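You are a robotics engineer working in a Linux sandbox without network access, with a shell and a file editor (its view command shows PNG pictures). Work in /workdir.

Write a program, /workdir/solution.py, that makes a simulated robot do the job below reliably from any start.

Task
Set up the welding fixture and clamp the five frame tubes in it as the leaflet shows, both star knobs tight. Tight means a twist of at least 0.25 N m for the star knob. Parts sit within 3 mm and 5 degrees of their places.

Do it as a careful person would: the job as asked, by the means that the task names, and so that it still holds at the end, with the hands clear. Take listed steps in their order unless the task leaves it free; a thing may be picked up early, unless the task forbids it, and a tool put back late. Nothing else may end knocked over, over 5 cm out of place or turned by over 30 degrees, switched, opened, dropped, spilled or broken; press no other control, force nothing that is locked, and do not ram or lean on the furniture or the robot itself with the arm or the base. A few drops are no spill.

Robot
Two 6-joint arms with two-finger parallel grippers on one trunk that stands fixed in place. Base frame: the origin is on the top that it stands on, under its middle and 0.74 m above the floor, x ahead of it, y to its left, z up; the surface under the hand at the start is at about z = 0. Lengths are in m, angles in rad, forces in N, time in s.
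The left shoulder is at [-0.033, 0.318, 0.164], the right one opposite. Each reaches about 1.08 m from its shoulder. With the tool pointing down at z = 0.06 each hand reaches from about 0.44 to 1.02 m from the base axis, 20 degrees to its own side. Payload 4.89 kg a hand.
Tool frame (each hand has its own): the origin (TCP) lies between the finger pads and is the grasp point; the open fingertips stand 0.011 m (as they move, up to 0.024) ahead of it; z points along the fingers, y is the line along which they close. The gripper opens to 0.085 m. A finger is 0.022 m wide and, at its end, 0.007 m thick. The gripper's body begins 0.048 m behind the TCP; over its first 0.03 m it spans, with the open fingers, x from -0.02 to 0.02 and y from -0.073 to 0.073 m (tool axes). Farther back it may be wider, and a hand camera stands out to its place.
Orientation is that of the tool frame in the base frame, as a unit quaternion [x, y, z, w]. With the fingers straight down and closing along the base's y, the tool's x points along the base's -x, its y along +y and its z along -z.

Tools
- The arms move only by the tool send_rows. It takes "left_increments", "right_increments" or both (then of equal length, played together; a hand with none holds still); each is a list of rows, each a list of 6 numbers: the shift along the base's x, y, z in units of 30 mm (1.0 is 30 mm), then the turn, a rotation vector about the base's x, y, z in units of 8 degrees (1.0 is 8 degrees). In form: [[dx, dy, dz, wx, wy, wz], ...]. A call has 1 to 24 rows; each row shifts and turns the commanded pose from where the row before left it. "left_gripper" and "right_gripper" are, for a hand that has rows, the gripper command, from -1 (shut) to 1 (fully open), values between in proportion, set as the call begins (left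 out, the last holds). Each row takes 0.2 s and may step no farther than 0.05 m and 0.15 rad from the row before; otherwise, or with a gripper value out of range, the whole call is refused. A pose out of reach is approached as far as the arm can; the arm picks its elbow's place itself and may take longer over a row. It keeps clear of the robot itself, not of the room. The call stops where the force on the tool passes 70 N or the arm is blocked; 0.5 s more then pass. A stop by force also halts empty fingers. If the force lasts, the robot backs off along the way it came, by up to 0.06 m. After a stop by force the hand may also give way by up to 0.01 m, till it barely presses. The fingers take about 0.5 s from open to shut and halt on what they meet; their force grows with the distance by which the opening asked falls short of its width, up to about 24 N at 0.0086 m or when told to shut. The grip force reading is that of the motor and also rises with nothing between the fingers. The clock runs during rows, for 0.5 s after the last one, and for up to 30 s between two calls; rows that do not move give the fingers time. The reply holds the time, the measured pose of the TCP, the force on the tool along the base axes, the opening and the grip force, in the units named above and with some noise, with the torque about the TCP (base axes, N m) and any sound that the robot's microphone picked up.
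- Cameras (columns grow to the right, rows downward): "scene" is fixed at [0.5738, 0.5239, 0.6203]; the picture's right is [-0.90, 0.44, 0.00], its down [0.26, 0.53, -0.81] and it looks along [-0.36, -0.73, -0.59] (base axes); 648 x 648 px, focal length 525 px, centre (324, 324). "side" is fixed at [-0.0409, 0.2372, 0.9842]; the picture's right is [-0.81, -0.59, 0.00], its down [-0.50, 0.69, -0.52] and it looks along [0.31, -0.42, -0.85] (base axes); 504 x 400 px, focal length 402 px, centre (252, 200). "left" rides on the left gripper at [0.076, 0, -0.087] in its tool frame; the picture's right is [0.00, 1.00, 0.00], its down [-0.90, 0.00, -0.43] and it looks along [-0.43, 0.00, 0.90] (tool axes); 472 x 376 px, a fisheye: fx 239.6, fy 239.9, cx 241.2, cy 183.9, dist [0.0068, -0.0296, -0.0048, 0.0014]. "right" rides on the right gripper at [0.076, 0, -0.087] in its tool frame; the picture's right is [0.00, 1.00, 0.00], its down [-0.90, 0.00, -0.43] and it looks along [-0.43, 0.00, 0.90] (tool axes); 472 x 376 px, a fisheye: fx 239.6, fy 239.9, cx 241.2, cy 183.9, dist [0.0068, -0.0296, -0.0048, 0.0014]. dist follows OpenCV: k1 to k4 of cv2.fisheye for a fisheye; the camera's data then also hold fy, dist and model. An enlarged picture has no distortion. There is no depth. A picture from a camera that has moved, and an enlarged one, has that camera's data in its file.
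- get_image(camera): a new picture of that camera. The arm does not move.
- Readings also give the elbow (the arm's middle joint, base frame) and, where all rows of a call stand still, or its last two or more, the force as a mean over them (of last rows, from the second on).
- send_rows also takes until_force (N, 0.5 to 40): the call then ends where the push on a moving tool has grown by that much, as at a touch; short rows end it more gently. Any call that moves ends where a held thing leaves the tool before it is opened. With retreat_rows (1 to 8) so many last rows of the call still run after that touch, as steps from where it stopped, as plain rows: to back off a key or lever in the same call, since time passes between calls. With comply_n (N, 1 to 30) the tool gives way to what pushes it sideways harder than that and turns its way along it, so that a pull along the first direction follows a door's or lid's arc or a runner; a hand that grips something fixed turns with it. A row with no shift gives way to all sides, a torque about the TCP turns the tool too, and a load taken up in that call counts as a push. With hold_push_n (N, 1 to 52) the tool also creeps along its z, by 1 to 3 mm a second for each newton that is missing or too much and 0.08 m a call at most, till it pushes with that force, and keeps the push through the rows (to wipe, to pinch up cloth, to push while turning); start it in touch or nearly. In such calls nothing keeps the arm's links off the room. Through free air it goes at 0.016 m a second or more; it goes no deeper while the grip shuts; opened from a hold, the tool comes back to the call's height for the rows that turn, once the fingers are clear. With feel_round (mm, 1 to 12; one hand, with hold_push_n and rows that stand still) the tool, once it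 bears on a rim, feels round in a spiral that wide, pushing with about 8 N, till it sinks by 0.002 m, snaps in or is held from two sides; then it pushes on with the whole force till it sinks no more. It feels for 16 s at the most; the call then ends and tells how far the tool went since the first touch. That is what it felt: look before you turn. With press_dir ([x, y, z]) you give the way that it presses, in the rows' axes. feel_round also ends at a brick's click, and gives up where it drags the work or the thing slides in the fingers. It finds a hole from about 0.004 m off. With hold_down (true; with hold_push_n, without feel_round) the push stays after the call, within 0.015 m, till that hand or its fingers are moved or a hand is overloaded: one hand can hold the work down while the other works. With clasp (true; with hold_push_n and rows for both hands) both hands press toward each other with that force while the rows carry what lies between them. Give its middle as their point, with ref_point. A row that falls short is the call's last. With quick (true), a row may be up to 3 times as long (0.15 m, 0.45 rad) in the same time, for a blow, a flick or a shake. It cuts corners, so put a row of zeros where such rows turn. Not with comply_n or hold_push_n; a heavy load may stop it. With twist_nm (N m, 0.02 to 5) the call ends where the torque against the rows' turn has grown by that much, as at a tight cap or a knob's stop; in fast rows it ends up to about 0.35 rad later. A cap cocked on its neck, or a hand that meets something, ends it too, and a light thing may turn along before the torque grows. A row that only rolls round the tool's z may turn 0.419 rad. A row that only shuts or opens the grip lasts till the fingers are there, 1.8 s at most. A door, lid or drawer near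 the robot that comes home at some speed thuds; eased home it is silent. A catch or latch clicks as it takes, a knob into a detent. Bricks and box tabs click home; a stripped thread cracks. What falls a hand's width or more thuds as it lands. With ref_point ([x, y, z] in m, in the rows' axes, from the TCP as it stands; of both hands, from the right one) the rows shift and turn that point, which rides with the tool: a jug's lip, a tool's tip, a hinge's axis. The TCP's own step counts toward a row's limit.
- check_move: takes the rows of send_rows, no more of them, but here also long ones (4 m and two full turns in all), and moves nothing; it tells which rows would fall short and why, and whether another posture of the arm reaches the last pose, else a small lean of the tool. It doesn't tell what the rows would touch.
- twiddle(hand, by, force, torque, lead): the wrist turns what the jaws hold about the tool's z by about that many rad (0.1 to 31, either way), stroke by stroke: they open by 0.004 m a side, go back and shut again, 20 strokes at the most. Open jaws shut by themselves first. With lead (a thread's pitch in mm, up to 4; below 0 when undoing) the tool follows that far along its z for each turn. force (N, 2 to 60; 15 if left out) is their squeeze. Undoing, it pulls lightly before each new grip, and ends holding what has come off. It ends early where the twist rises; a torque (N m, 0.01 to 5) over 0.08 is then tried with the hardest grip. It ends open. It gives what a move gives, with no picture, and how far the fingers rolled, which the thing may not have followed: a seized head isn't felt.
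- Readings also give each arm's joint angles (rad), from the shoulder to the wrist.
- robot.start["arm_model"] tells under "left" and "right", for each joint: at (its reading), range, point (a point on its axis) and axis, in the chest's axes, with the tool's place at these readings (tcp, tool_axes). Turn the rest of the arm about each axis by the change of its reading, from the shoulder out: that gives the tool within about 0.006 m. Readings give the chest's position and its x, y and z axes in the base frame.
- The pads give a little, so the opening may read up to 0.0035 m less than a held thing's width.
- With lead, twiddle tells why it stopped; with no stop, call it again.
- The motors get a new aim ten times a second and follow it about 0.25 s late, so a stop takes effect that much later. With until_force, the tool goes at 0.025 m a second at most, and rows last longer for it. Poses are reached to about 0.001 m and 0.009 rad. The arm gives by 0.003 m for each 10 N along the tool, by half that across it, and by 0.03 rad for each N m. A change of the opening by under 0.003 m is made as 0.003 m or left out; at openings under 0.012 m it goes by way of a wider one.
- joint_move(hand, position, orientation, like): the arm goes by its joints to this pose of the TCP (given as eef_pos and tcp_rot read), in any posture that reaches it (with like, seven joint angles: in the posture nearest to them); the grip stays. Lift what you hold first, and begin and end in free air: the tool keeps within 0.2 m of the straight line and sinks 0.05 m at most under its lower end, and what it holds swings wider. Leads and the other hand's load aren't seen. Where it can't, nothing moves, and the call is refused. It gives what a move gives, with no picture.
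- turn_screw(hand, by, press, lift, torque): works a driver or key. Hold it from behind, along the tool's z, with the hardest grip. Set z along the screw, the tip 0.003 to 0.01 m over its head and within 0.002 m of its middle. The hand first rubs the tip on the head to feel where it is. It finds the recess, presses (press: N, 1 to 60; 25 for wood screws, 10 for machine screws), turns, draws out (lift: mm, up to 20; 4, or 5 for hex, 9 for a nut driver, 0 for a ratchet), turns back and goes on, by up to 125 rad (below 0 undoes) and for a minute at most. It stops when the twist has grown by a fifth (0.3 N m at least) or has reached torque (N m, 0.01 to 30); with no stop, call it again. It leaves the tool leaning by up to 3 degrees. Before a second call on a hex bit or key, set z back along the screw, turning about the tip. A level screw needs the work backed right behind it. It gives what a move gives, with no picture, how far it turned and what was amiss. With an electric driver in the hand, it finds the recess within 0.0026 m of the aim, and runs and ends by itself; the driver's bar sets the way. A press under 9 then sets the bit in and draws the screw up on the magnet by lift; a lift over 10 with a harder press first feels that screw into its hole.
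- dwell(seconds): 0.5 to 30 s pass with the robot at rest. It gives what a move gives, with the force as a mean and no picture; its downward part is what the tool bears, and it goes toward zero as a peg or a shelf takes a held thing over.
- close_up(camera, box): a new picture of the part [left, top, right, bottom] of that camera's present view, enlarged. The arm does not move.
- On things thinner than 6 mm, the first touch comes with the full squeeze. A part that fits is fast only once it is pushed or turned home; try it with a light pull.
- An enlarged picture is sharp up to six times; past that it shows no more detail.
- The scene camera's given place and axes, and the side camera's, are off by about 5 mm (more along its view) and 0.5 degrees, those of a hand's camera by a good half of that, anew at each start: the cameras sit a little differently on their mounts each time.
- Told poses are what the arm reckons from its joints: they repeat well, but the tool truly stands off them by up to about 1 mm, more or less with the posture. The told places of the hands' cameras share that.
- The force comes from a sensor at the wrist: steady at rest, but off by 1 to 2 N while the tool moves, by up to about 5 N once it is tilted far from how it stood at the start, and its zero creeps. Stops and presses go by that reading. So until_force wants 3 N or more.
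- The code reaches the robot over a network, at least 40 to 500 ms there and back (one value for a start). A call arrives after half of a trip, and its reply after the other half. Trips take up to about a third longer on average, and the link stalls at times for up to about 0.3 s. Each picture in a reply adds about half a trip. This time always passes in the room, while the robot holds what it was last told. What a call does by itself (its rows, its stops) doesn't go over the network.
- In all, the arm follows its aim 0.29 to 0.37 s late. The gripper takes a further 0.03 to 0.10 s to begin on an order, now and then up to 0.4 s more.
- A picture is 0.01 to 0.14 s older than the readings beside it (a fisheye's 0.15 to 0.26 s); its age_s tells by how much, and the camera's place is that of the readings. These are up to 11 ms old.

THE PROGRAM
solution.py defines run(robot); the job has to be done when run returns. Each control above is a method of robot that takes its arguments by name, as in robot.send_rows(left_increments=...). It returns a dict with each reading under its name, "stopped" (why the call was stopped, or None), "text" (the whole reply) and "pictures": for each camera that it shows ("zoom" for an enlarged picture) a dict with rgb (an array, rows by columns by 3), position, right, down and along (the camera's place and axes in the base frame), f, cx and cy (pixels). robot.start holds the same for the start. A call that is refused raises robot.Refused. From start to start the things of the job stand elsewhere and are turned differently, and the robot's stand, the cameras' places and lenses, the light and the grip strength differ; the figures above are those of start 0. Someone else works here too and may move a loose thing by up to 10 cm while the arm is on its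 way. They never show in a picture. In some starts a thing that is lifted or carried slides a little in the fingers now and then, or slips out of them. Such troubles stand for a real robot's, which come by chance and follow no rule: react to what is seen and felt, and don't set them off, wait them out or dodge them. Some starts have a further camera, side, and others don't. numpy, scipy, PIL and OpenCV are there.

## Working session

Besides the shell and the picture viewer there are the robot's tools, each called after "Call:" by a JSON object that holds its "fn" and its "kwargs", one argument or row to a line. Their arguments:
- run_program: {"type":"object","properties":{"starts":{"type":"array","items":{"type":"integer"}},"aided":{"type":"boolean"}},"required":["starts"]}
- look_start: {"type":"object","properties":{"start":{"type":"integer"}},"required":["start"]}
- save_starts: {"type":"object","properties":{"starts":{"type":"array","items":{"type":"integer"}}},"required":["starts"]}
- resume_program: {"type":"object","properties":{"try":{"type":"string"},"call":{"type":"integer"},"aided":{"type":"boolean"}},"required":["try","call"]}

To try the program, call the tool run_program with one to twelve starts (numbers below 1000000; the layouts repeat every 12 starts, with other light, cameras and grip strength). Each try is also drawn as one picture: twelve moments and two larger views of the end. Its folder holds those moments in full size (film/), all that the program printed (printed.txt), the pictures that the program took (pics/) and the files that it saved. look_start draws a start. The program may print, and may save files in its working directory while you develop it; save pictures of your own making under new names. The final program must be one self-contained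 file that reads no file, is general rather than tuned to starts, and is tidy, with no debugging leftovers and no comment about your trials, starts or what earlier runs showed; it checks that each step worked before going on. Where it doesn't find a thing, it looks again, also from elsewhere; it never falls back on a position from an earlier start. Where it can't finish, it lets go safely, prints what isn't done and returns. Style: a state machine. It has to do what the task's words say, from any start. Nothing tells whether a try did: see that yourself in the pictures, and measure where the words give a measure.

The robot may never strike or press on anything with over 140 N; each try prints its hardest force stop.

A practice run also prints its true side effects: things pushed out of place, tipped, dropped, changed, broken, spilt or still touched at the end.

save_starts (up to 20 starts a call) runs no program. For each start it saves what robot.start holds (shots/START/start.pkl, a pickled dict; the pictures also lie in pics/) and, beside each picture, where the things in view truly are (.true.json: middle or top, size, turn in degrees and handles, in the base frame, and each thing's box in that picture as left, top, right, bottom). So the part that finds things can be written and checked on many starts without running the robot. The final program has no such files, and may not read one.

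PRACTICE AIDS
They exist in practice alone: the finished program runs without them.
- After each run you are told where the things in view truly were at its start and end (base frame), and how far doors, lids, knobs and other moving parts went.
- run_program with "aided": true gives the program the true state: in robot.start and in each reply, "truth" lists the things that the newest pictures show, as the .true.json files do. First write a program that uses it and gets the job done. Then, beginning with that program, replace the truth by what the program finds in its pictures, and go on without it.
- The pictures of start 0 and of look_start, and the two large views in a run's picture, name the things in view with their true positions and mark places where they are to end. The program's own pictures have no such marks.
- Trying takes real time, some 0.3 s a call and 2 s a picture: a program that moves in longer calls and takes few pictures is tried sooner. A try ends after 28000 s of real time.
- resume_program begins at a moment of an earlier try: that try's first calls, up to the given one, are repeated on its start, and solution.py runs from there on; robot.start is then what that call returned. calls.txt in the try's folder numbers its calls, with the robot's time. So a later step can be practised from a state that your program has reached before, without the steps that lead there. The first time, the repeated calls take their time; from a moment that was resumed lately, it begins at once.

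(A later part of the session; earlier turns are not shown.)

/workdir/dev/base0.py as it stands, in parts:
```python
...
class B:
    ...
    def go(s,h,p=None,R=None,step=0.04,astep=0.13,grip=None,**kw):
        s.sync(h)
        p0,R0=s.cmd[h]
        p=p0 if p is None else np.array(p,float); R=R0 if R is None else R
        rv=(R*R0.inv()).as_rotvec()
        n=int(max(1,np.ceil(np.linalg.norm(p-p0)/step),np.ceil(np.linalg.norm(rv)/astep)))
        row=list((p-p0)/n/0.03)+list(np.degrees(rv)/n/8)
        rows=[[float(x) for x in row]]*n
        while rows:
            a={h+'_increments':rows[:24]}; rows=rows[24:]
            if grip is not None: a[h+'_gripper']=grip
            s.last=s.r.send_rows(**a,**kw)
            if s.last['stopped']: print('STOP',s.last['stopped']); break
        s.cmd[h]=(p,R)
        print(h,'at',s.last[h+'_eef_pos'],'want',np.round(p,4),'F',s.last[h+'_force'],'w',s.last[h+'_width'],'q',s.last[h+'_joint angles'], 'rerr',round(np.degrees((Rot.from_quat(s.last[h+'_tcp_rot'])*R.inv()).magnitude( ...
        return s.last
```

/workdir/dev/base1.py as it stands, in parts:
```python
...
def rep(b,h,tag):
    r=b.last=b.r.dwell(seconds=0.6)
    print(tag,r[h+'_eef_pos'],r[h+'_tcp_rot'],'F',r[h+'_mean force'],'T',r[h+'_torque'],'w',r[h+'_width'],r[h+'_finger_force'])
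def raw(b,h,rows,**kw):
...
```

View /workdir/v/a.png

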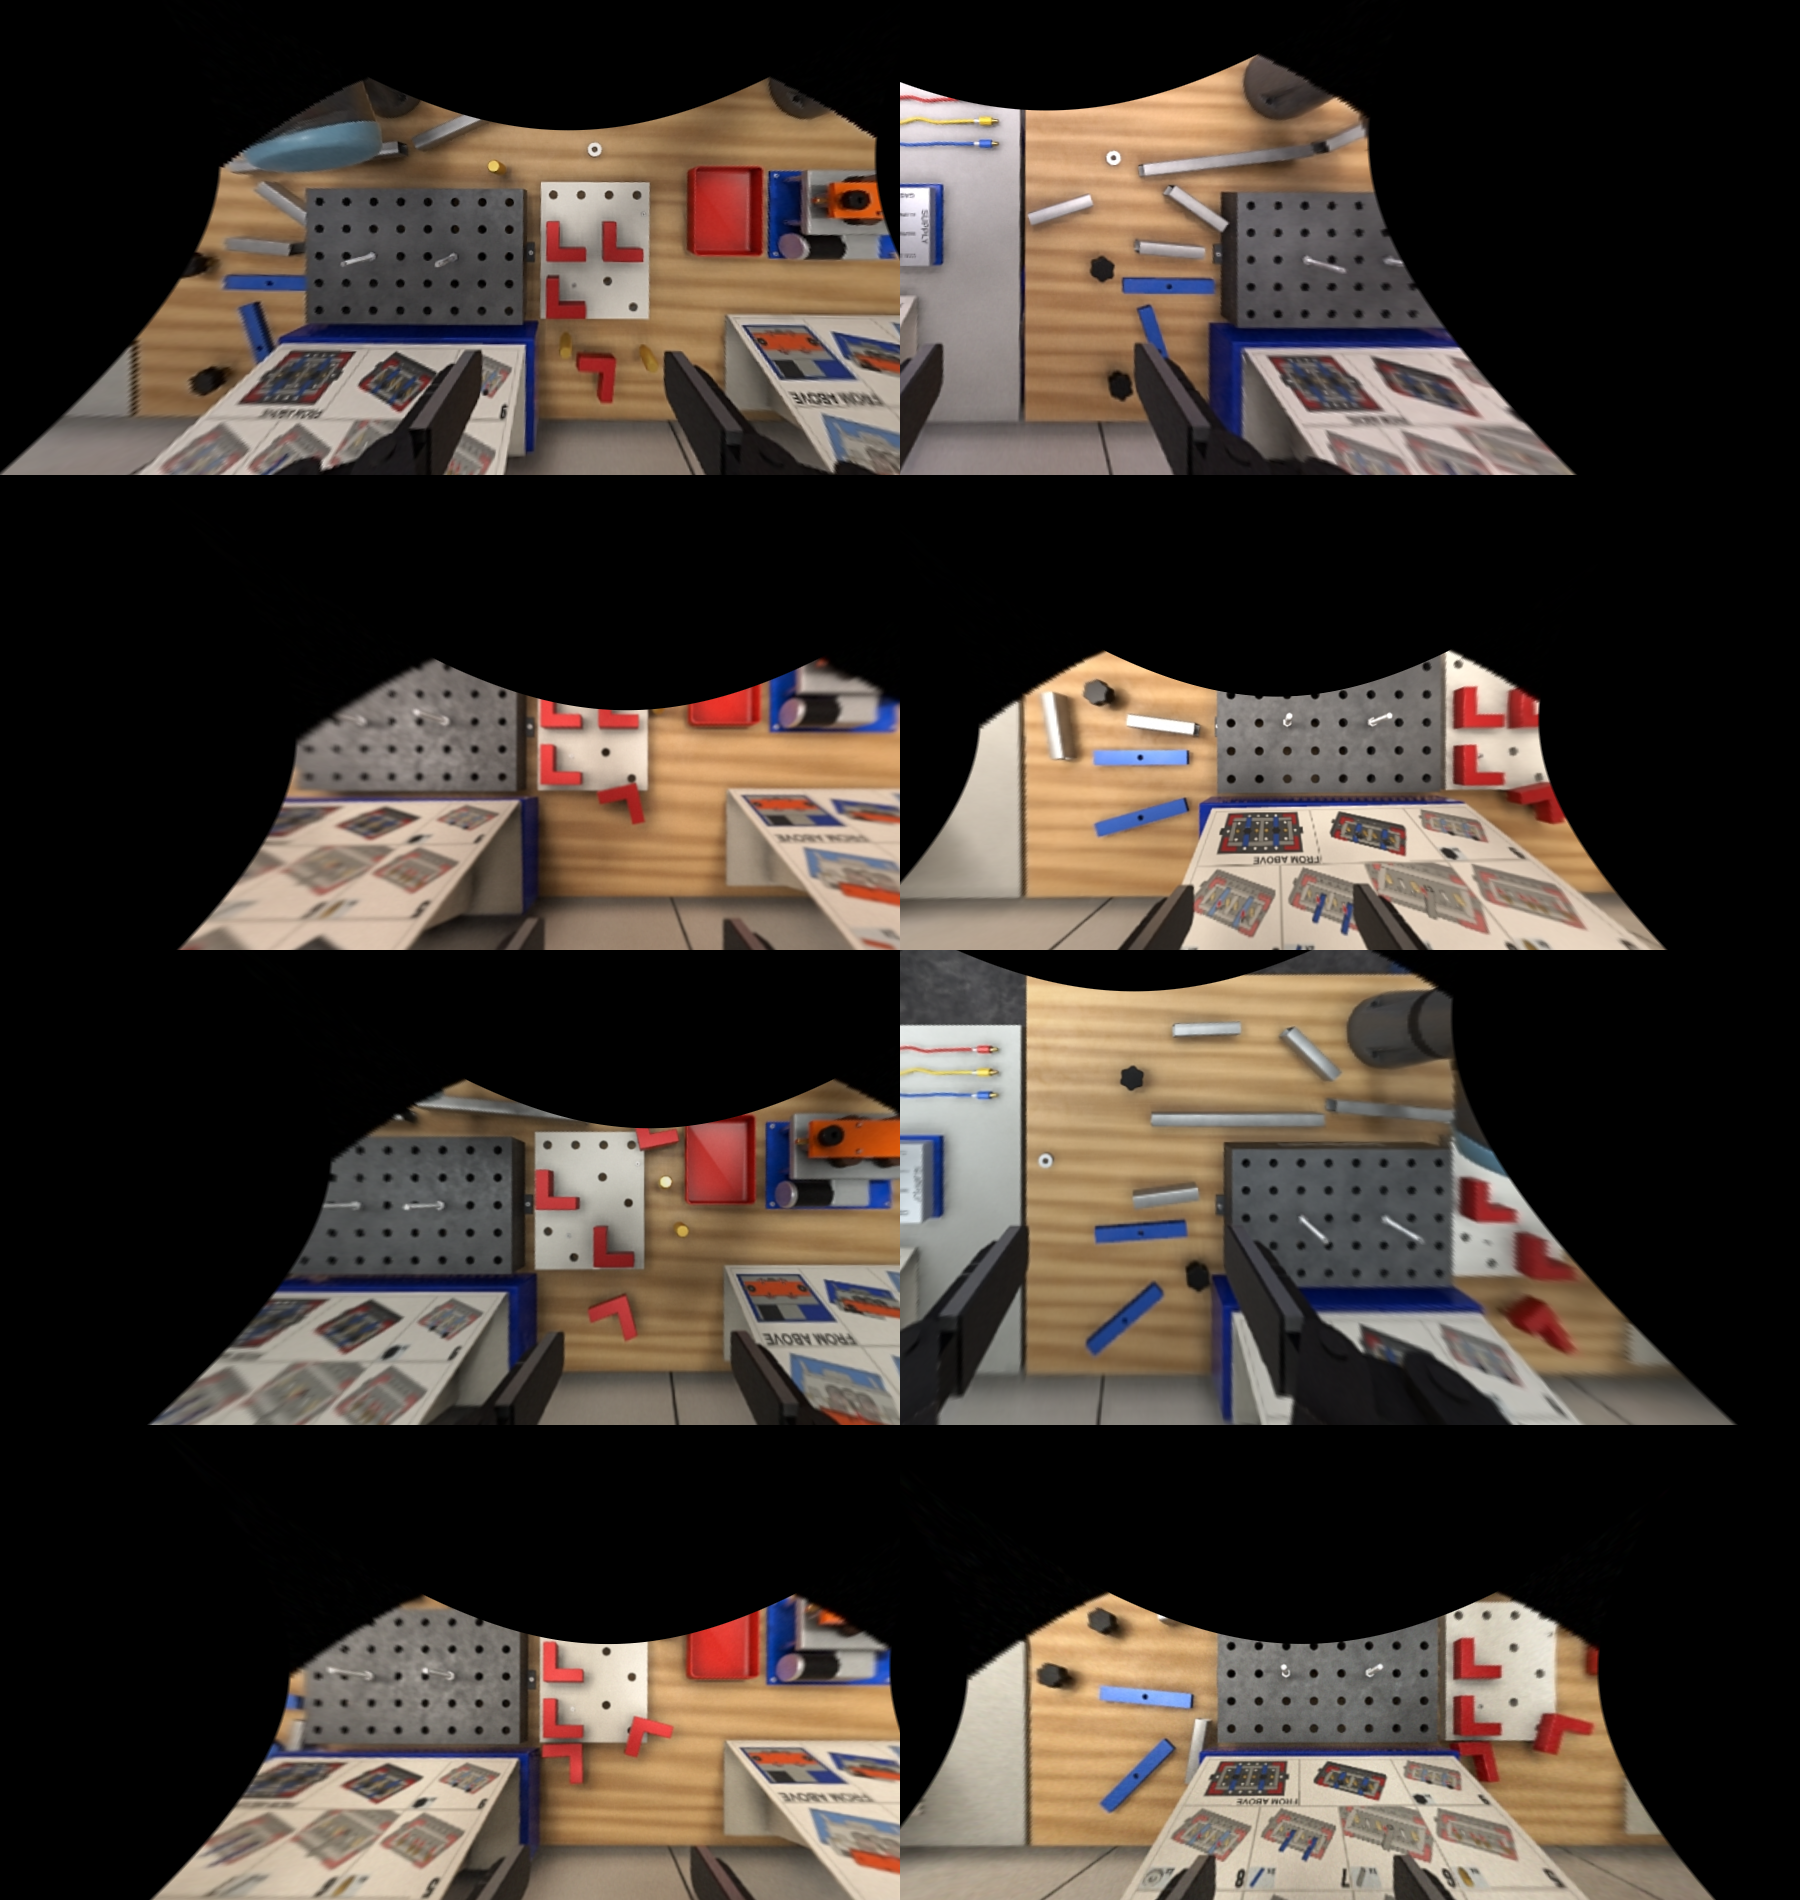

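```bash
mkdir -p /workdir/src; cd /workdir; cat > src/10_head.py <<'EOF'
"""Set up the welding fixture as its leaflet shows and tighten both star knobs.

The hand cameras find the plate and the parts, a small planner picks grips and
collision-free paths, and every part is seated by touch and checked by sight.
The job itself is the state machine `Job` at the end of this file.
"""
import heapq
import itertools
from dataclasses import dataclass, field

import cv2
import numpy as np
from scipy import ndimage, optimize
from scipy.spatial.transform import Rotation

X, Y, Z = np.eye(3)
HANDS = ("right", "left")


class Trouble(Exception):
    """A step did not work; the state machine decides what follows."""


# ------------------------------------------------------------------ frames


def frame(position=(0, 0, 0), rotation=None):
    """A 4 x 4 pose."""
    pose = np.eye(4)
    pose[:3, 3] = position
    if rotation is not None:
        pose[:3, :3] = rotation
    return pose


def turn(vector, position=(0, 0, 0)):
    """The pose at a position that is turned by a rotation vector."""
    return frame(position, Rotation.from_rotvec(vector).as_matrix())


def turn_about(point, vector):
    """The motion that turns by a rotation vector about a point."""
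    return turn(vector, point) @ frame(-np.asarray(point))


def shifted(pose, offset):
    """A pose, or a stack of poses, moved in the base frame."""
    result = np.array(pose)
    result[..., :3, 3] += offset
    return result


def inverse(pose):
    return frame(-pose[:3, 3] @ pose[:3, :3], pose[:3, :3].T)


def apply(pose, points):
    return np.asarray(points) @ pose[:3, :3].T + pose[:3, 3]


def unit(vector):
    return vector / np.maximum(np.linalg.norm(vector, axis=-1, keepdims=True), 1e-12)


def length(vector):
    return np.linalg.norm(vector, axis=-1)


def angle(a, b):
    return np.arccos(np.clip(np.sum(unit(a) * unit(b), axis=-1), -1, 1))


def difference(start, end):
    """The shift and the rotation vector, in base axes, from one pose to another."""
    rotation = Rotation.from_matrix(end[:3, :3] @ start[:3, :3].T)
    return end[:3, 3] - start[:3, 3], rotation.as_rotvec()


def between(start, end, share):
    shift, vector = difference(start, end)
    return shifted(turn_about(start[:3, 3], share * vector) @ start, share * shift)


def swing(a, b):
    """The shortest rotation vector that takes direction a to direction b."""
    return unit(np.cross(a, b)) * angle(a, b)


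# ------------------------------------------------------------------ solids


@dataclass
class Prism:
    """A box along its own z with rounded side edges; a cylinder if fully rounded."""

    pose: np.ndarray
    half: tuple
    radius: float = 0.0
    bevel: tuple = (0.0, 0.0)

    def moved(self, pose):
        return Prism(pose @ self.pose, self.half, self.radius, self.bevel)

    def ring(self, z, inset=0.0):
        a, b = self.half[0] - self.radius, self.half[1] - self.radius
        steps = 1 if self.radius == 0 else 3 if a > 0 else 7
        points = []
        for k, (sx, sy) in enumerate(((1, 1), (-1, 1), (-1, -1), (1, -1))):
            for t in (k + np.linspace(0, 1, steps)) * np.pi / 2:
                r = self.radius - inset
                points.append((sx * a + r * np.cos(t), sy * b + r * np.sin(t), z))
        return apply(self.pose, points)

    def corners(self):
        h, (low, high) = self.half[2], self.bevel
        rings = [self.ring(-h, low), self.ring(h, high)]
        rings += [self.ring(z) for z, cut in ((low - h, low), (h - high, high)) if cut]
        return np.vstack(rings)


def box(xs, ys, zs):
    low, high = np.array([xs, ys, zs]).T
    return Prism(frame((low + high) / 2), tuple((high - low) / 2))


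def cylinder(x, y, radius, zs, bevel=(0.0, 0.0)):
    return Prism(frame((x, y, np.mean(zs))), (radius, radius, np.ptp(zs) / 2), radius, bevel)


def rod(a, b, radius):
    """The cylinder that encloses a capsule."""
    a, b = np.asarray(a, float), np.asarray(b, float)
    pose = turn(swing(Z, b - a), (a + b) / 2)
    return Prism(pose, (radius, radius, length(b - a) / 2 + radius), radius)


class Solids:
    """A set of prisms, for distances and lines of sight."""

    def __init__(self, prisms):
        self.prisms = list(prisms)
        poses = np.array([p.pose for p in self.prisms]).reshape(-1, 4, 4)
        self.axes, self.middle = poses[:, :3, :3], poses[:, :3, 3]
        self.half = np.array([p.half for p in self.prisms]).reshape(-1, 3)
        self.radius = np.array([p.radius for p in self.prisms])

    def distance(self, points, within=0.1):
        """Signed distance of each point from the nearest solid, up to a limit."""
        flat = np.reshape(points, (-1, 3))
        nearest = np.full(len(flat), within)
        extent = np.einsum("kij,kj->ki", np.abs(self.axes), self.half) + within
        low, high = self.middle - extent, self.middle + extent
        for k in np.flatnonzero(np.all((low < flat.max(0)) & (high > flat.min(0)), axis=1)):
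            near = np.flatnonzero(np.all((flat > low[k]) & (flat < high[k]), axis=1))
            d = np.abs((flat[near] - self.middle[k]) @ self.axes[k]) - self.half[k]
            a, b, along = d[:, 0] + self.radius[k], d[:, 1] + self.radius[k], d[:, 2]
            across = _corner_distance(a, b) - self.radius[k]
            nearest[near] = np.minimum(nearest[near], _corner_distance(across, along))
        return nearest.reshape(np.shape(points)[:-1])

    def first_hit(self, origin, directions):
        """How far each ray goes before it meets the box of a solid."""
        nearest = np.full(len(directions), np.inf)
        for axes, middle, half in zip(self.axes, self.middle, self.half):
            start, way = (origin - middle) @ axes, directions @ axes + 1e-12
            a, b = (-half - start) / way, (half - start) / way
            enter, leave = np.minimum(a, b).max(1), np.maximum(a, b).min(1)
            nearest = np.where((enter < leave) & (enter > 0), np.minimum(nearest, enter), nearest)
        return nearest


def _corner_distance(a, b):
    return np.hypot(np.maximum(a, 0), np.maximum(b, 0)) + np.minimum(np.maximum(a, b), 0)


def first_ball_hit(origin, directions, balls):
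    """How far each ray goes before it meets one of the balls (x, y, z, radius)."""
    offset = balls[:, :3] - origin
    along = directions @ offset.T
    inside = balls[:, 3] ** 2 - (np.sum(offset ** 2, axis=1) - along ** 2)
    depth = along - np.sqrt(np.maximum(inside, 0))
    return np.where((inside > 0) & (depth > 0), depth, np.inf).min(1)


EOF
cat > src/20_things.py <<'EOF'
# ------------------------------------------------------------------ the parts


@dataclass(eq=False)
class Kind:
    """A kind of part, in its own frame."""

    name: str
    count: int
    colour: str
    body: list                  # the prisms that show the colour
    grips: list                 # (point, closing axis, width, cost)
    depths: tuple               # how far the fingertips may pass a grip point, best first
    rests: list                 # turns in which it can lie; the first is the usual one
    alike: list                 # turns that leave it as it was
    pegs: list = field(default_factory=list)
    bore: float = 0.0
    round: bool = False         # its turn about its own z does not matter

    def __post_init__(self):
        self.hulls = [p.corners() for p in self.body]
        self.corners = np.vstack(self.hulls + [p.corners() for p in self.pegs])
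        shown = np.vstack(self.hulls)
        self.middle = (shown.min(0) + shown.max(0)) / 2
        self.size = length(self.corners - self.middle).max()
        self.skin = self._skin()

    def _skin(self):
        """Points spread over the surface, as balls for the collision check."""
        points = []
        for prism in self.body + self.pegs:
            axes = [np.linspace(-h, h, 2 + int(h / 0.011)) for h in prism.half]
            grid = np.array(list(itertools.product(*axes)))
            if prism.radius == prism.half[0]:
                grid[:, :2] = unit(grid[:, :2]) * prism.radius
            points.append(apply(prism.pose, grid))
        points = np.vstack(points)
        return np.c_[points, np.zeros(len(points))]

    def resting(self, rest, yaw, x, y, floor):
        """Its pose with the middle over (x, y), lying on a floor of that height."""
        pose = turn(yaw * Z) @ rest
        middle = apply(pose, self.middle)
        lowest = apply(pose, self.corners)[:, 2].min()
        return shifted(pose, (x - middle[0], y - middle[1], floor - lowest))


def _spins(count):
    return [turn(Z * 2 * np.pi * k / count) for k in range(count)]


def _spokes(count):
    return [np.array([np.cos(t), np.sin(t), 0]) for t in np.arange(count) * np.pi / count]


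def _tube(name, count, size, stations):
    grips = [((0, 0, s), axis, 0.025, 25 * abs(s)) for s in stations for axis in (X, Y)]
    alike = [flip @ spin for flip in (np.eye(4), FLIP) for spin in _spins(4)]
    return Kind(name, count, "steel", [Prism(np.eye(4), (0.0125, 0.0125, size / 2), 0.003)],
                grips, (0.007, 0.004, 0.0), [turn(X * np.pi / 2)], alike)


FLIP = turn(X * np.pi)
ON_SIDE = turn(X * np.pi / 2)

BLOCK = Kind(
    "corner block", 4, "red",
    [box((-0.012, 0.062), (-0.012, 0.012), (0, 0.022)),
     box((-0.012, 0.012), (-0.012, 0.062), (0, 0.022))],
    [(s * along + 0.011 * Z, across, 0.024, 40 * (s - 0.028))
     for along, across in ((X, Y), (Y, X)) for s in (0.028, 0.034, 0.042, 0.050)],
    (0.007, 0.004, 0.0),
    [turn(np.radians(17) * unit(Y - X) * -1), np.eye(4), FLIP, ON_SIDE],
    [np.eye(4)],
    pegs=[cylinder(x, y, 0.0078, (-0.014, 0), (0.002, 0)) for x, y in ((0.05, 0), (0, 0.05))])
LONG_TUBE = _tube("long tube", 2, 0.325, (0,))
SHORT_TUBE = _tube("short tube", 3, 0.124, (0, -0.015, 0.015, -0.031, 0.031))
PIN = Kind(
    "stop pin", 4, "brass",
    [cylinder(0, 0, 0.012, (0, 0.038), (0, 0.002)), cylinder(0, 0, 0.0078, (-0.014, 0), (0.002, 0))],
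    [(z * Z, axis, 0.024, cost) for z, cost in ((0.022, 0), (0.030, 0.3)) for axis in _spokes(12)],
    (0.008, 0.004), [np.eye(4), ON_SIDE, FLIP], _spins(24), round=True)
BAR = Kind(
    "clamp bar", 2, "blue", [box((-0.09, 0.09), (-0.014, 0.014), (-0.005, 0.005))],
    [(s * X, Y, 0.028, 25 * abs(s)) for s in (0, -0.015, 0.015, -0.03, 0.03)],
    (0.0033, 0.002), [np.eye(4), ON_SIDE],
    [flip @ spin for flip in (np.eye(4), FLIP) for spin in _spins(2)], bore=0.006)
WASHER = Kind(
    "thick washer", 2, "steel", [cylinder(0, 0, 0.014, (-0.004, 0.004))],
    [((0, 0, 0), axis, 0.028, 0) for axis in _spokes(12)],
    (0.0024, 0.0015), [np.eye(4)],
    [flip @ spin for flip in (np.eye(4), FLIP) for spin in _spins(24)], bore=0.0065, round=True)
KNOB = Kind(
    "star knob", 2, "black",
    [cylinder(0, 0, 0.021, (0.014, 0.030))]
    + [Prism(spin @ frame((0, 0, 0.022)), (0.025, 0.0085, 0.008), 0.0085) for spin in _spins(6)[:3]],
    [((0, 0, 0.022), axis, 0.044, 0) for axis in _spokes(6)[1::2]],
    (0.007, 0.004), [np.eye(4), FLIP], _spins(24),
    pegs=[cylinder(0, 0, 0.011, (0, 0.014))])
KINDS = (BLOCK, LONG_TUBE, SHORT_TUBE, PIN, BAR, WASHER, KNOB)


@dataclass(eq=False)
class Part:
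    kind: Kind
    pose: np.ndarray
    score: float = 0.0
    place: object = None        # where it has been built in
    failures: int = 0

    @property
    def middle(self):
        return apply(self.pose, self.kind.middle)

    def prisms(self):
        return [p.moved(self.pose) for p in self.kind.body + self.kind.pegs]


# ------------------------------------------------------------------ the fixture
# The plate's frame lies in the middle of its top, x across it toward the leaflet.

PLATE_TOP = 0.040
HOLE_RADIUS = 0.008
STUDS = (-0.075, 0.075)
STUD_TOP = 0.052
THREAD_PITCH = 0.0015
HOLES = np.array([(0.05 * i, 0.05 * j + 0.025, 0) for i in range(-2, 3) for j in range(-4, 4)
                  if i or j not in (-2, 1)])
BENCH = ((-0.455, 0.340), (-0.600, 0.660))
RACK = ((-0.135, 0.125), (0.228, 0.442))
RACK_TOP = 0.018


@dataclass(eq=False)
class Place:
    """Where a part belongs, in the plate's frame."""

    step: int
    kind: Kind
    pose: np.ndarray
    label: str
    part: Part = None


def leaflet_places():
    """The places in the order of the leaflet's steps."""
    along_x, along_y = turn(Y * np.pi / 2), turn(X * np.pi / 2)
    corners = ((1, -1, 1), (1, 1, 2), (-1, -1, 0), (-1, 1, 3))
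    steps = [
        (2, BLOCK, [turn(Z * quarter * np.pi / 2, (0.1 * i, 0.175 * j, 0)) for i, j, quarter in corners]),
        (3, LONG_TUBE, [shifted(along_y, (x, 0, 0.0125)) for x in (0.075, -0.075)]),
        (4, SHORT_TUBE, [shifted(along_x, (0, y, 0.0125)) for y in (-0.15, 0.15)]),
        (5, PIN, [frame((0, y, 0)) for y in (-0.125, -0.025, 0.025, 0.125)]),
        (6, SHORT_TUBE, [shifted(along_x, (0, 0, 0.0125))]),
        (7, BAR, [frame((0, y, 0.030)) for y in STUDS]),
        (8, WASHER, [frame((0, y, 0.039)) for y in STUDS]),
        (9, KNOB, [frame((0, y, 0.043)) for y in STUDS]),
    ]
    return [Place(step, kind, pose, f"step {step}, {kind.name} {n} of {len(poses)}")
            for step, kind, poses in steps for n, pose in enumerate(poses, 1)]


def _board(ys, foot, top):
    """A leaflet that leans from its foot (x, z) to its top (x, z), with the stand behind it."""
    (x0, z0), (x1, z1) = foot, top
    lean = turn(Y * np.arctan2(x1 - x0, z1 - z0), (x0, 0, z0))
    return box((0, 0.02), ys, (0, np.hypot(x1 - x0, z1 - z0))).moved(lean)


def fixture(plate):
    """The plate with its lugs and studs, and the parts rack."""
    low = -PLATE_TOP
    prisms = [box((-0.125, 0.125), (-0.2, 0.2), (low, 0)),
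              box((-0.02, 0.02), (-0.22, 0.22), (low, low + 0.008)),
              box(*RACK, (low, low + RACK_TOP))]
    prisms += [cylinder(0, y, 0.005, (0, STUD_TOP)) for y in STUDS]
    return [p.moved(plate) for p in prisms]


def surroundings(plate):
    """What stands round the fixture and has to be left alone."""
    low = -PLATE_TOP
    prisms = [box((0.138, 0.35), (-0.227, 0.227), (low, low + 0.052)),      # plinth
              _board((-0.21, 0.21), (0.146, 0.012), (0.32, 0.31)),          # leaflet
              box((0.2, 0.33), (-0.21, 0.21), (0, 0.14)),
              box((0.342, 0.6), (-2, 2), (low, 2)),                         # wall
              box((-0.172, 0.008), (0.523, 0.675), (low, low + 0.035)),     # tray
              box((-0.17, 0.02), (0.68, 1.1), (low, low + 0.14)),           # next jobs
              _board((0.595, 1.0), (0.12, low), (0.29, 0.26)),
              box((0.18, 0.3), (0.595, 1.0), (low, 0.08)),
              box((-0.16, 0.05), (-1.3, -0.755), (low, low + 0.08)),
              _board((-1.3, -0.74), (0.08, low), (0.27, 0.25))]
    return [p.moved(plate) for p in prisms]


def mast():
    """The camera mast in the middle of the robot's stand."""
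    return [cylinder(0, 0, 0.047, (0, 0.075)), box((-0.09, 0.05), (-0.05, 0.05), (0.06, 0.12)),
            rod((0, 0, 0.12), (-0.15, 0, 0.9), 0.025)]


EOF
cat > src/30_arm.py <<'EOF'
# ------------------------------------------------------------------ arm model

FULL_OPENING = 0.085


def fingertip(opening):
    """How far the fingertips stand ahead of the TCP."""
    return np.sqrt(0.057 ** 2 - (opening / 2 - 0.0065) ** 2) - 0.033


def finger_balls(opening):
    """The fingers as balls (x, y, z, radius) in the tool frame."""
    y, tip = opening / 2, fingertip(opening)
    knuckle = np.array([0, y + 0.024, tip - 0.051, 0.012])
    root = np.array([0, 0.061, -0.062 - 0.3 * opening, 0.012])
    balls = [(x, y + 0.0036, tip - back, 0.0036)
             for x in (-0.0074, 0, 0.0074) for back in (0.0036, 0.011, 0.018, 0.026, 0.034)]
    balls += [(x, y + out, tip, 0) for x in (-0.011, 0.011) for out in (0, 0.007)]
    balls += [(0, y + 0.0066, tip - back, 0.0063) for back in (0.014, 0.023, 0.032)]
    balls += [(x, y + 0.009, tip - 0.046, 0.009) for x in (-0.007, 0.007)]
    balls += [(x, y / 2 + 0.01, -0.052, 0.009) for x in (-0.011, 0.011)]
    balls += list(np.linspace(knuckle, root, 3))
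    balls = np.array(balls)
    return np.vstack([balls, balls * (1, -1, 1, 1)])


PALM_BALLS = np.array(
    [(0, y, -0.068, 0.021) for y in (-0.014, 0.014)] + [(0, y, -0.088, 0.031) for y in (-0.013, 0.013)]
    + [(0, 0, -0.115, 0.04), (0.055, 0, -0.112, 0.013)]
    + [(-0.04, y, z, 0.018) for y in (-0.007, 0.007) for z in (-0.093, -0.108)])
CAMERA_BALL = np.array([(0.081, 0, -0.099, 0.022)])


def hand_balls(*openings):
    return np.vstack([finger_balls(w) for w in openings] + [PALM_BALLS, CAMERA_BALL])


class Arm:
    """Kinematics of one arm, elbow up. The left one is the right one's mirror image."""

    UPPER, FORE, OFFSET, WRIST, TOOL = 0.425, 0.392, 0.134, 0.100, 0.242
    LINK_RADII = np.array([0.066, 0.062, 0.056, 0.06, 0.043, 0.045, 0.045, 0.043])
    LINK_BALLS = (0, 3, 7, 3, 8, 4, 3, 4)
    LEVERS = np.array([0.9, 0.9, 0.65, 0.4, 0.35, 0.18])
    JOINTS = [0, 1, 3, 4, 5, 6]

    def __init__(self, model, chest):
        self.mirror = np.array([1, np.sign(model["axis"][0][2]), 1])
        self.shoulder = np.add(model["point"][0], chest)
        self.limits = np.array(model["range"])[self.JOINTS] + (0.08, -0.08)
        self.limits[2, 0] = 0.3
        self.limits[4] = 0.35, np.pi - 0.35

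    def forward(self, q):
        """Tool poses and link axes (pairs of end points) for rows of joint angles."""
        q = np.atleast_2d(q).T[..., None]
        out, side = np.cos(q[0]) * X + np.sin(q[0]) * Y, np.cos(q[0]) * Y - np.sin(q[0]) * X
        bend = q[1] + q[2]
        pitch = bend - q[3]
        elbow = self.UPPER * (np.sin(q[1]) * out + np.cos(q[1]) * Z)
        wrist = elbow + self.FORE * (np.sin(bend) * out + np.cos(bend) * Z)
        ahead = np.cos(pitch) * out - np.sin(pitch) * Z
        z = np.cos(q[4]) * side - np.sin(q[4]) * (np.sin(pitch) * out + np.cos(pitch) * Z)
        x = -np.cos(q[5]) * ahead - np.sin(q[5]) * np.cross(z, ahead)
        bow = wrist + self.OFFSET * side
        hub = bow + self.WRIST * ahead
        links = np.array([
            (0 * out - 0.13 * Z, 0 * out + 0.02 * Z), (0 * out, 0.155 * side),
            (0.138 * side, elbow + 0.138 * side), (elbow + 0.155 * side, elbow + 0.02 * side),
            (elbow + 0.007 * side, wrist + 0.007 * side), (wrist - 0.015 * side, bow),
            (bow - 0.015 * ahead, hub), (hub - 0.02 * z, hub + 0.1 * z)])
        x, z = x * self.mirror, z * self.mirror
        poses = np.tile(np.eye(4), (len(x), 1, 1))
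        poses[:, :3] = np.stack([x, np.cross(z, x), z, hub * self.mirror + self.TOOL * z + self.shoulder], 2)
        return poses, links.transpose(2, 0, 1, 3) * self.mirror + self.shoulder

    def solve(self, poses):
        """Joint angles for tool poses, and whether the arm can take them."""
        poses = np.reshape(poses, (-1, 4, 4))
        x, z = poses[:, :3, 0] * self.mirror, poses[:, :3, 2] * self.mirror
        hub = (poses[:, :3, 3] - self.shoulder) * self.mirror - self.TOOL * z
        reach = length(hub[:, :2])
        q0 = np.arctan2(hub[:, 1], hub[:, 0]) - np.arcsin(self.OFFSET / np.maximum(reach, self.OFFSET))
        out = np.c_[np.cos(q0), np.sin(q0), 0 * q0]
        q4 = angle(z, np.cross(Z, out))
        pitch = np.arctan2(-np.sum(z * out, 1), -z[:, 2])
        ahead = np.cos(pitch)[:, None] * out - np.sin(pitch)[:, None] * Z
        bow = hub - self.WRIST * ahead
        r, h = np.sum(bow * out, 1), bow[:, 2]
        cosine = (r * r + h * h - self.UPPER ** 2 - self.FORE ** 2) / (2 * self.UPPER * self.FORE)
        q2 = np.arccos(np.clip(cosine, -1, 1))
        q1 = np.arctan2(r, h) - np.arctan2(self.FORE * np.sin(q2), self.UPPER + self.FORE * np.cos(q2))
        q5 = np.arctan2(-np.sum(x * np.cross(z, ahead), 1), -np.sum(x * ahead, 1))
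        q = np.c_[q0, q1, q2, q1 + q2 - pitch, q4, q5]
        allowed = np.all((q > self.limits[:, 0]) & (q < self.limits[:, 1]), axis=1)
        return q, allowed & (reach > self.OFFSET + 0.04)

    def balls(self, q, carried):
        """The arm and the balls that ride with the tool: middles, radii, and the link axes."""
        poses, links = self.forward(q)
        middles = [np.linspace(links[:, k, 0], links[:, k, 1], n, axis=1)
                   for k, n in enumerate(self.LINK_BALLS)]
        middles.append(np.einsum("bij,nj->bni", poses[:, :3, :3], carried[:, :3]) + poses[:, None, :3, 3])
        radii = np.r_[np.repeat(self.LINK_RADII, self.LINK_BALLS), carried[:, 3]]
        return np.concatenate(middles, axis=1), radii, links

    def clearance(self, q, carried, solids):
        """For each posture, the least gap of the tool's balls and of the links.

        The links' gap counts toward the solids, the bench and the robot itself.
        """
        middles, radii, links = self.balls(q, carried)
        gaps = np.minimum(solids.distance(middles), middles[..., 2]) - radii
        first = np.cumsum((0,) + self.LINK_BALLS)
        tool = first[-1]
        link_gap = gaps[:, :tool].min(1)
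        for link, beyond in ((0, 5), (1, 5), (2, 6), (4, 7)):
            a, b = links[:, None, link, 0], links[:, None, link, 1]
            offset = middles[:, first[beyond]:] - a
            share = np.clip(np.sum(offset * (b - a), -1) / np.sum((b - a) ** 2, -1), 0, 1)
            own = length(offset - share[..., None] * (b - a)) - radii[first[beyond]:]
            link_gap = np.minimum(link_gap, own.min(1) - self.LINK_RADII[link])
        return gaps[:, tool:], link_gap

    def prisms(self, q, opening):
        """The whole arm as an obstacle for the other one."""
        poses, links = self.forward(q)
        hand = Prism(poses[0] @ frame((0.02, 0, -0.06)), (0.085, 0.075, 0.085))
        return [rod(a, b, r + 0.01) for (a, b), r in zip(links[0], self.LINK_RADII)] + [hand]


def tool_down(position, yaw=0.0):
    return turn(Z * yaw, position) @ turn(Y * np.pi)


# ------------------------------------------------------------------ paths

TRAVEL_FLOOR = 0.065            # nothing travels lower than this
TRAVEL_GAP = 0.012
LINK_GAP = 0.015


class Space:
    """The room as one arm finds it, with what its tool carries."""

    def __init__(self, arm, solids, carried):
        self.arm, self.solids, self.carried = arm, solids, carried

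    def slack(self, q):
        """By how much postures keep the gaps that travelling needs."""
        tool, links = self.arm.clearance(q, self.carried, self.solids)
        poses, _ = self.arm.forward(q)
        heights = poses[:, 2, :3] @ self.carried[:, :3].T + poses[:, 2, 3:] - self.carried[:, 3]
        return np.min([tool.min(1) - TRAVEL_GAP, links - LINK_GAP, heights.min(1) - TRAVEL_FLOOR], axis=0)

    def open_way(self, a, b, allowance):
        steps = 2 + int(np.abs(b - a) @ self.arm.LEVERS / 0.025)
        line = np.linspace(a, b, steps)
        return all(self.slack(q).min() >= allowance for q in (line[::5], line))

    def path(self, start, goal, rng):
        """Postures that lead from start to goal in straight lines of the joints."""
        allowance = min(0, self.slack(np.array([start, goal])).min()) - 0.001
        if self.open_way(start, goal, allowance):
            return [goal]
        ends, _ = self.arm.forward([start, goal])
        raised = [shifted(pose, Z * up) for pose in ends for up in (0.04, 0.1, 0.18, 0.3)]
        for count in (0, 60, 250):
            q, allowed = self.arm.solve(raised)
            nodes = np.vstack([q[allowed], self._scatter(start, goal, count, rng)])
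            nodes = np.vstack([start, goal, nodes[self.slack(nodes) > 0]] if len(nodes) else [start, goal])
            way = self._search(nodes, allowance)
            if way:
                return way
        raise Trouble("no free path")

    def _scatter(self, start, goal, count, rng):
        """Random postures with the tool down, between the two and round them."""
        if count == 0:
            return np.zeros((0, 6))
        spots = rng.uniform((0.25, -0.1, 0.12), (0.75, 0.1, 0.55), (count, 3))
        q, allowed = self.arm.solve([tool_down(s + self.arm.shoulder * (1, 1, 0)) for s in spots])
        for joint in (0, 5):
            low, high = sorted((start[joint], goal[joint]))
            q[:, joint] = np.clip(rng.uniform(low - 0.5, high + 0.5, count), *self.arm.limits[joint])
        return q[allowed]

    def _search(self, nodes, allowance):
        """The shortest way from node 0 to node 1; edges are checked as they come up."""
        cost = np.abs(nodes[:, None] - nodes[None]) @ self.arm.LEVERS + 0.15
        queue, before, checks = [(0.0, 0.0, 0, 0)], {}, 0
        while queue and checks < 400:
            _, spent, node, parent = heapq.heappop(queue)
            if node in before:
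                continue
            checks += 1
            if node and not self.open_way(nodes[parent], nodes[node], allowance):
                continue
            before[node] = parent
            if node == 1:
                way = []
                while node:
                    way.insert(0, nodes[node])
                    node = before[node]
                return way
            for other in range(1, len(nodes)):
                if other not in before:
                    total = spent + cost[node, other]
                    heapq.heappush(queue, (total + (other != 1) * 1.5 * cost[other, 1], total, other, node))
        return None


# ------------------------------------------------------------------ moving a hand


class Hand:
    """One arm of the real robot: its readings and its moves."""

    def __init__(self, robot, name, readings):
        self.robot, self.name, self.readings = robot, name, readings
        self.arm = Arm(robot.start["arm_model"][name], robot.start["chest position"])
        self.aim = self.pose            # the pose that was last commanded
        self.opening = FULL_OPENING     # the opening that was last asked for
        self.mount_error = np.eye(4)    # the true camera in the frame of the told one
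        self.plate = None               # the plate's pose as this arm reckons it
        self.held = None                # a Part whose pose is in the tool frame

    def read(self, key):
        return np.array(self.readings[f"{self.name}_{key}"], float)

    @property
    def pose(self):
        return frame(self.read("eef_pos"), Rotation.from_quat(self.read("tcp_rot")).as_matrix())

    @property
    def joints(self):
        return self.read("joint angles")[Arm.JOINTS]

    @property
    def width(self):
        return float(self.read("width"))

    def carried(self):
        balls = hand_balls(self.width)
        if self.held:
            skin = self.held.kind.skin
            balls = np.vstack([balls, np.c_[apply(self.held.pose, skin[:, :3]), skin[:, 3]]])
        return balls

    def note(self, reply):
        self.readings.update(reply)
        return reply

    def follow(self, poses, **options):
        """Send the poses as rows. Returns why the call was stopped, or None."""
        poses = list(poses)
        while poses:
            rows = []
            for pose in poses[:24]:
                shift, vector = difference(self.aim, pose)
                rows.append([float(v) for v in (*shift / 0.03, *np.degrees(vector) / 8)])
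                self.aim = pose
            poses = poses[24:]
            reply = self.note(self.robot.send_rows(**{f"{self.name}_increments": rows}, **options))
            if reply["stopped"] or "hold_push_n" in options or "comply_n" in options:
                self.aim = self.pose
            if reply["stopped"]:
                return reply["stopped"]
        return None

    def line(self, target, step=0.02, settle=0, **options):
        """Go straight to a pose."""
        shift, vector = difference(self.aim, target)
        count = int(max(length(shift) / step, length(vector) / min(0.12, 6 * step))) + 1
        poses = [between(self.aim, target, k / count) for k in range(1, count + 1)]
        return self.follow(poses + [target] * settle, **options)

    def glide(self, q, target=None):
        """Go along a straight line of the joints, easing in and out."""
        line, _ = self.arm.forward(np.linspace(self.joints, q, 41))
        steps = [difference(a, b) for a, b in zip(line, line[1:])]
        pace = max(max(length(s) / 0.044, length(v) / 0.13) for s, v in steps) * 40
        count = int(max(pace, np.abs(q - self.joints).max() / 0.2)) + 1
        shares = np.r_[0.4, np.ones(count - 1), 0.4, 0.2].cumsum()
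        shares /= shares[-1]
        poses, _ = self.arm.forward(self.joints + shares[:, None] * (q - self.joints))
        target = poses[-1] if target is None else target
        before, after = inverse(line[0]) @ self.aim, inverse(poses[-1]) @ target
        stopped = self.follow([p @ between(before, after, s) for p, s in zip(poses, shares)] + [target])
        shift, vector = difference(self.pose, target)
        if stopped or length(shift) > 0.006 or length(vector) > 0.04:
            self.aim = self.pose
            raise Trouble(f"the {self.name} arm did not get where it was sent ({stopped or 'it fell short'})")
        self.aim = between(self.aim, self.pose, 0.4)

    def grip(self, opening):
        self.opening = min(opening, FULL_OPENING)
        command = {f"{self.name}_gripper": 2 * self.opening / FULL_OPENING - 1}
        self.follow([self.aim] * 3, **command)

    def force(self, seconds=0.5):
        """The mean force on the tool at rest."""
        self.note(self.robot.dwell(seconds=seconds))
        return self.read("mean force")


EOF
cat > dev/test_kin.py <<'EOF'
import pickle,glob
exec(''.join(open(f).read() for f in ('src/10_head.py','src/20_things.py','src/30_arm.py')))
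np.set_printoptions(precision=4,suppress=True)
d=pickle.load(open('shots/3/start.pkl','rb'))
arms={h:Arm(d['arm_model'][h],d['chest position']) for h in HANDS}
for l in pickle.load(open('runs/007_start3/log1.pkl','rb'))[::2]:
    s=l['state']
    for h in HANDS:
        q=np.array(s[h+'_joint angles'])[Arm.JOINTS]
        T=frame(s[h+'_eef_pos'],Rotation.from_quat(s[h+'_tcp_rot']).as_matrix())
        P,_=arms[h].forward(q); q2,ok=arms[h].solve(T)
        print(h[0],np.round(np.r_[difference(P[0],T)]*1000,1),np.abs(q2-q).max().round(4),ok,end=' | ')
    print()
for k in KINDS: print(k.name,len(k.skin),k.size)
p=BLOCK.resting(BLOCK.rests[0],0,0,0,0); print([apply(p,q.corners())[:,2].min().round(4) for q in BLOCK.body+BLOCK.pegs])
EOF
python3 dev/test_kin.py
```

```text
r [-0.  -0.3 -0.6  0.3  0.6  0.6] 0.0018 [ True] | l [ 0.3  0.  -0.4 -0.2 -0.1  0. ] 0.0012 [ True] | 
r [-0.7  0.2 -0.1  0.2  1.6 -1. ] 0.0014 [ True] | l [ 0.3 -0.1 -0.4 -0.2 -0.1  0. ] 0.0011 [ True] | 
r [ 0.6 -0.3  0.3  0.3 -0.1 -1. ] 0.0014 [ True] | l [ 0.3  0.  -0.4 -0.2 -0.1  0. ] 0.0012 [ True] | 
r [-0.3 -0.2 -0.3 -1.3 -0.7 -2.3] 0.0032 [ True] | l [ 0.3 -0.1 -0.4 -0.2 -0.1  0. ] 0.0011 [ True] | 
r [ 0.4  0.3  0.2  0.8 -1.3 -1.4] 0.0014 [ True] | l [ 0.3 -0.1 -0.4 -0.2 -0.1  0. ] 0.0011 [ True] | 
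r [ 0.4 -0.4 -0.2 -0.4 -0.5  0.2] 0.0015 [ True] | l [ 0.3 -0.1 -0.4 -0.2 -0.1  0. ] 0.0011 [ True] | 
r [-0.3 -0.  -0.4 -0.6  0.6  0. ] 0.0007 [ True] | l [ 0.4 -0.2  0.3  0.  -1.8 -0.6] 0.0015 [ True] | 
r [ 0.   0.3 -0.   1.7 -0.6 -0.9] 0.0016 [ True] | l [ 0.4 -0.1  0.3  0.  -1.8 -0.6] 0.0011 [ True] | 
r [-0.1  0.1 -0.1  1.7 -0.6 -0.9] 0.0018 [ True] | l [ 0.4 -0.2  0.3  0.  -1.8 -0.6] 0.0015 [ True] | 
r [-0.4 -0.  -0.2  1.4  0.3 -0.9] 0.0015 [ True] | l [ 0.4 -0.2  0.3  0.  -1.8 -0.6] 0.0015 [ True] | 
r [-0.4 -0.  -0.2  1.4  0.3 -0.9] 0.0015 [ True] | l [ 0.4 -0.2  0.3  0.  -1.8 -0.6] 0.0015 [ True] | 
r [ 0.3 -0.2  0.5  0.4 -3.1  0. ] 0.0019 [ True] | l [ 0.2  0.1 -0.2 -0.   1.1  0.1] 0.001 [ True] | 
r [ 0.3 -0.1  0.5  0.4 -1.1  0. ] 0.001 [ True] | l [-0.1 -0.2 -0.8 -0.   0.2 -0.1] 0.0022 [ True] | 
corner block 106 0.053469617541179404
long tube 144 0.16332899366938886
short tube 63 0.06414132967950747
stop pin 35 0.02785677655436824
clamp bar 60 0.09121951545584969
thick washer 18 0.014560219778561038
star knob 84 0.02624880949681338
[np.float64(0.0), np.float64(0.0), np.float64(0.0002), np.float64(0.0002)]
```

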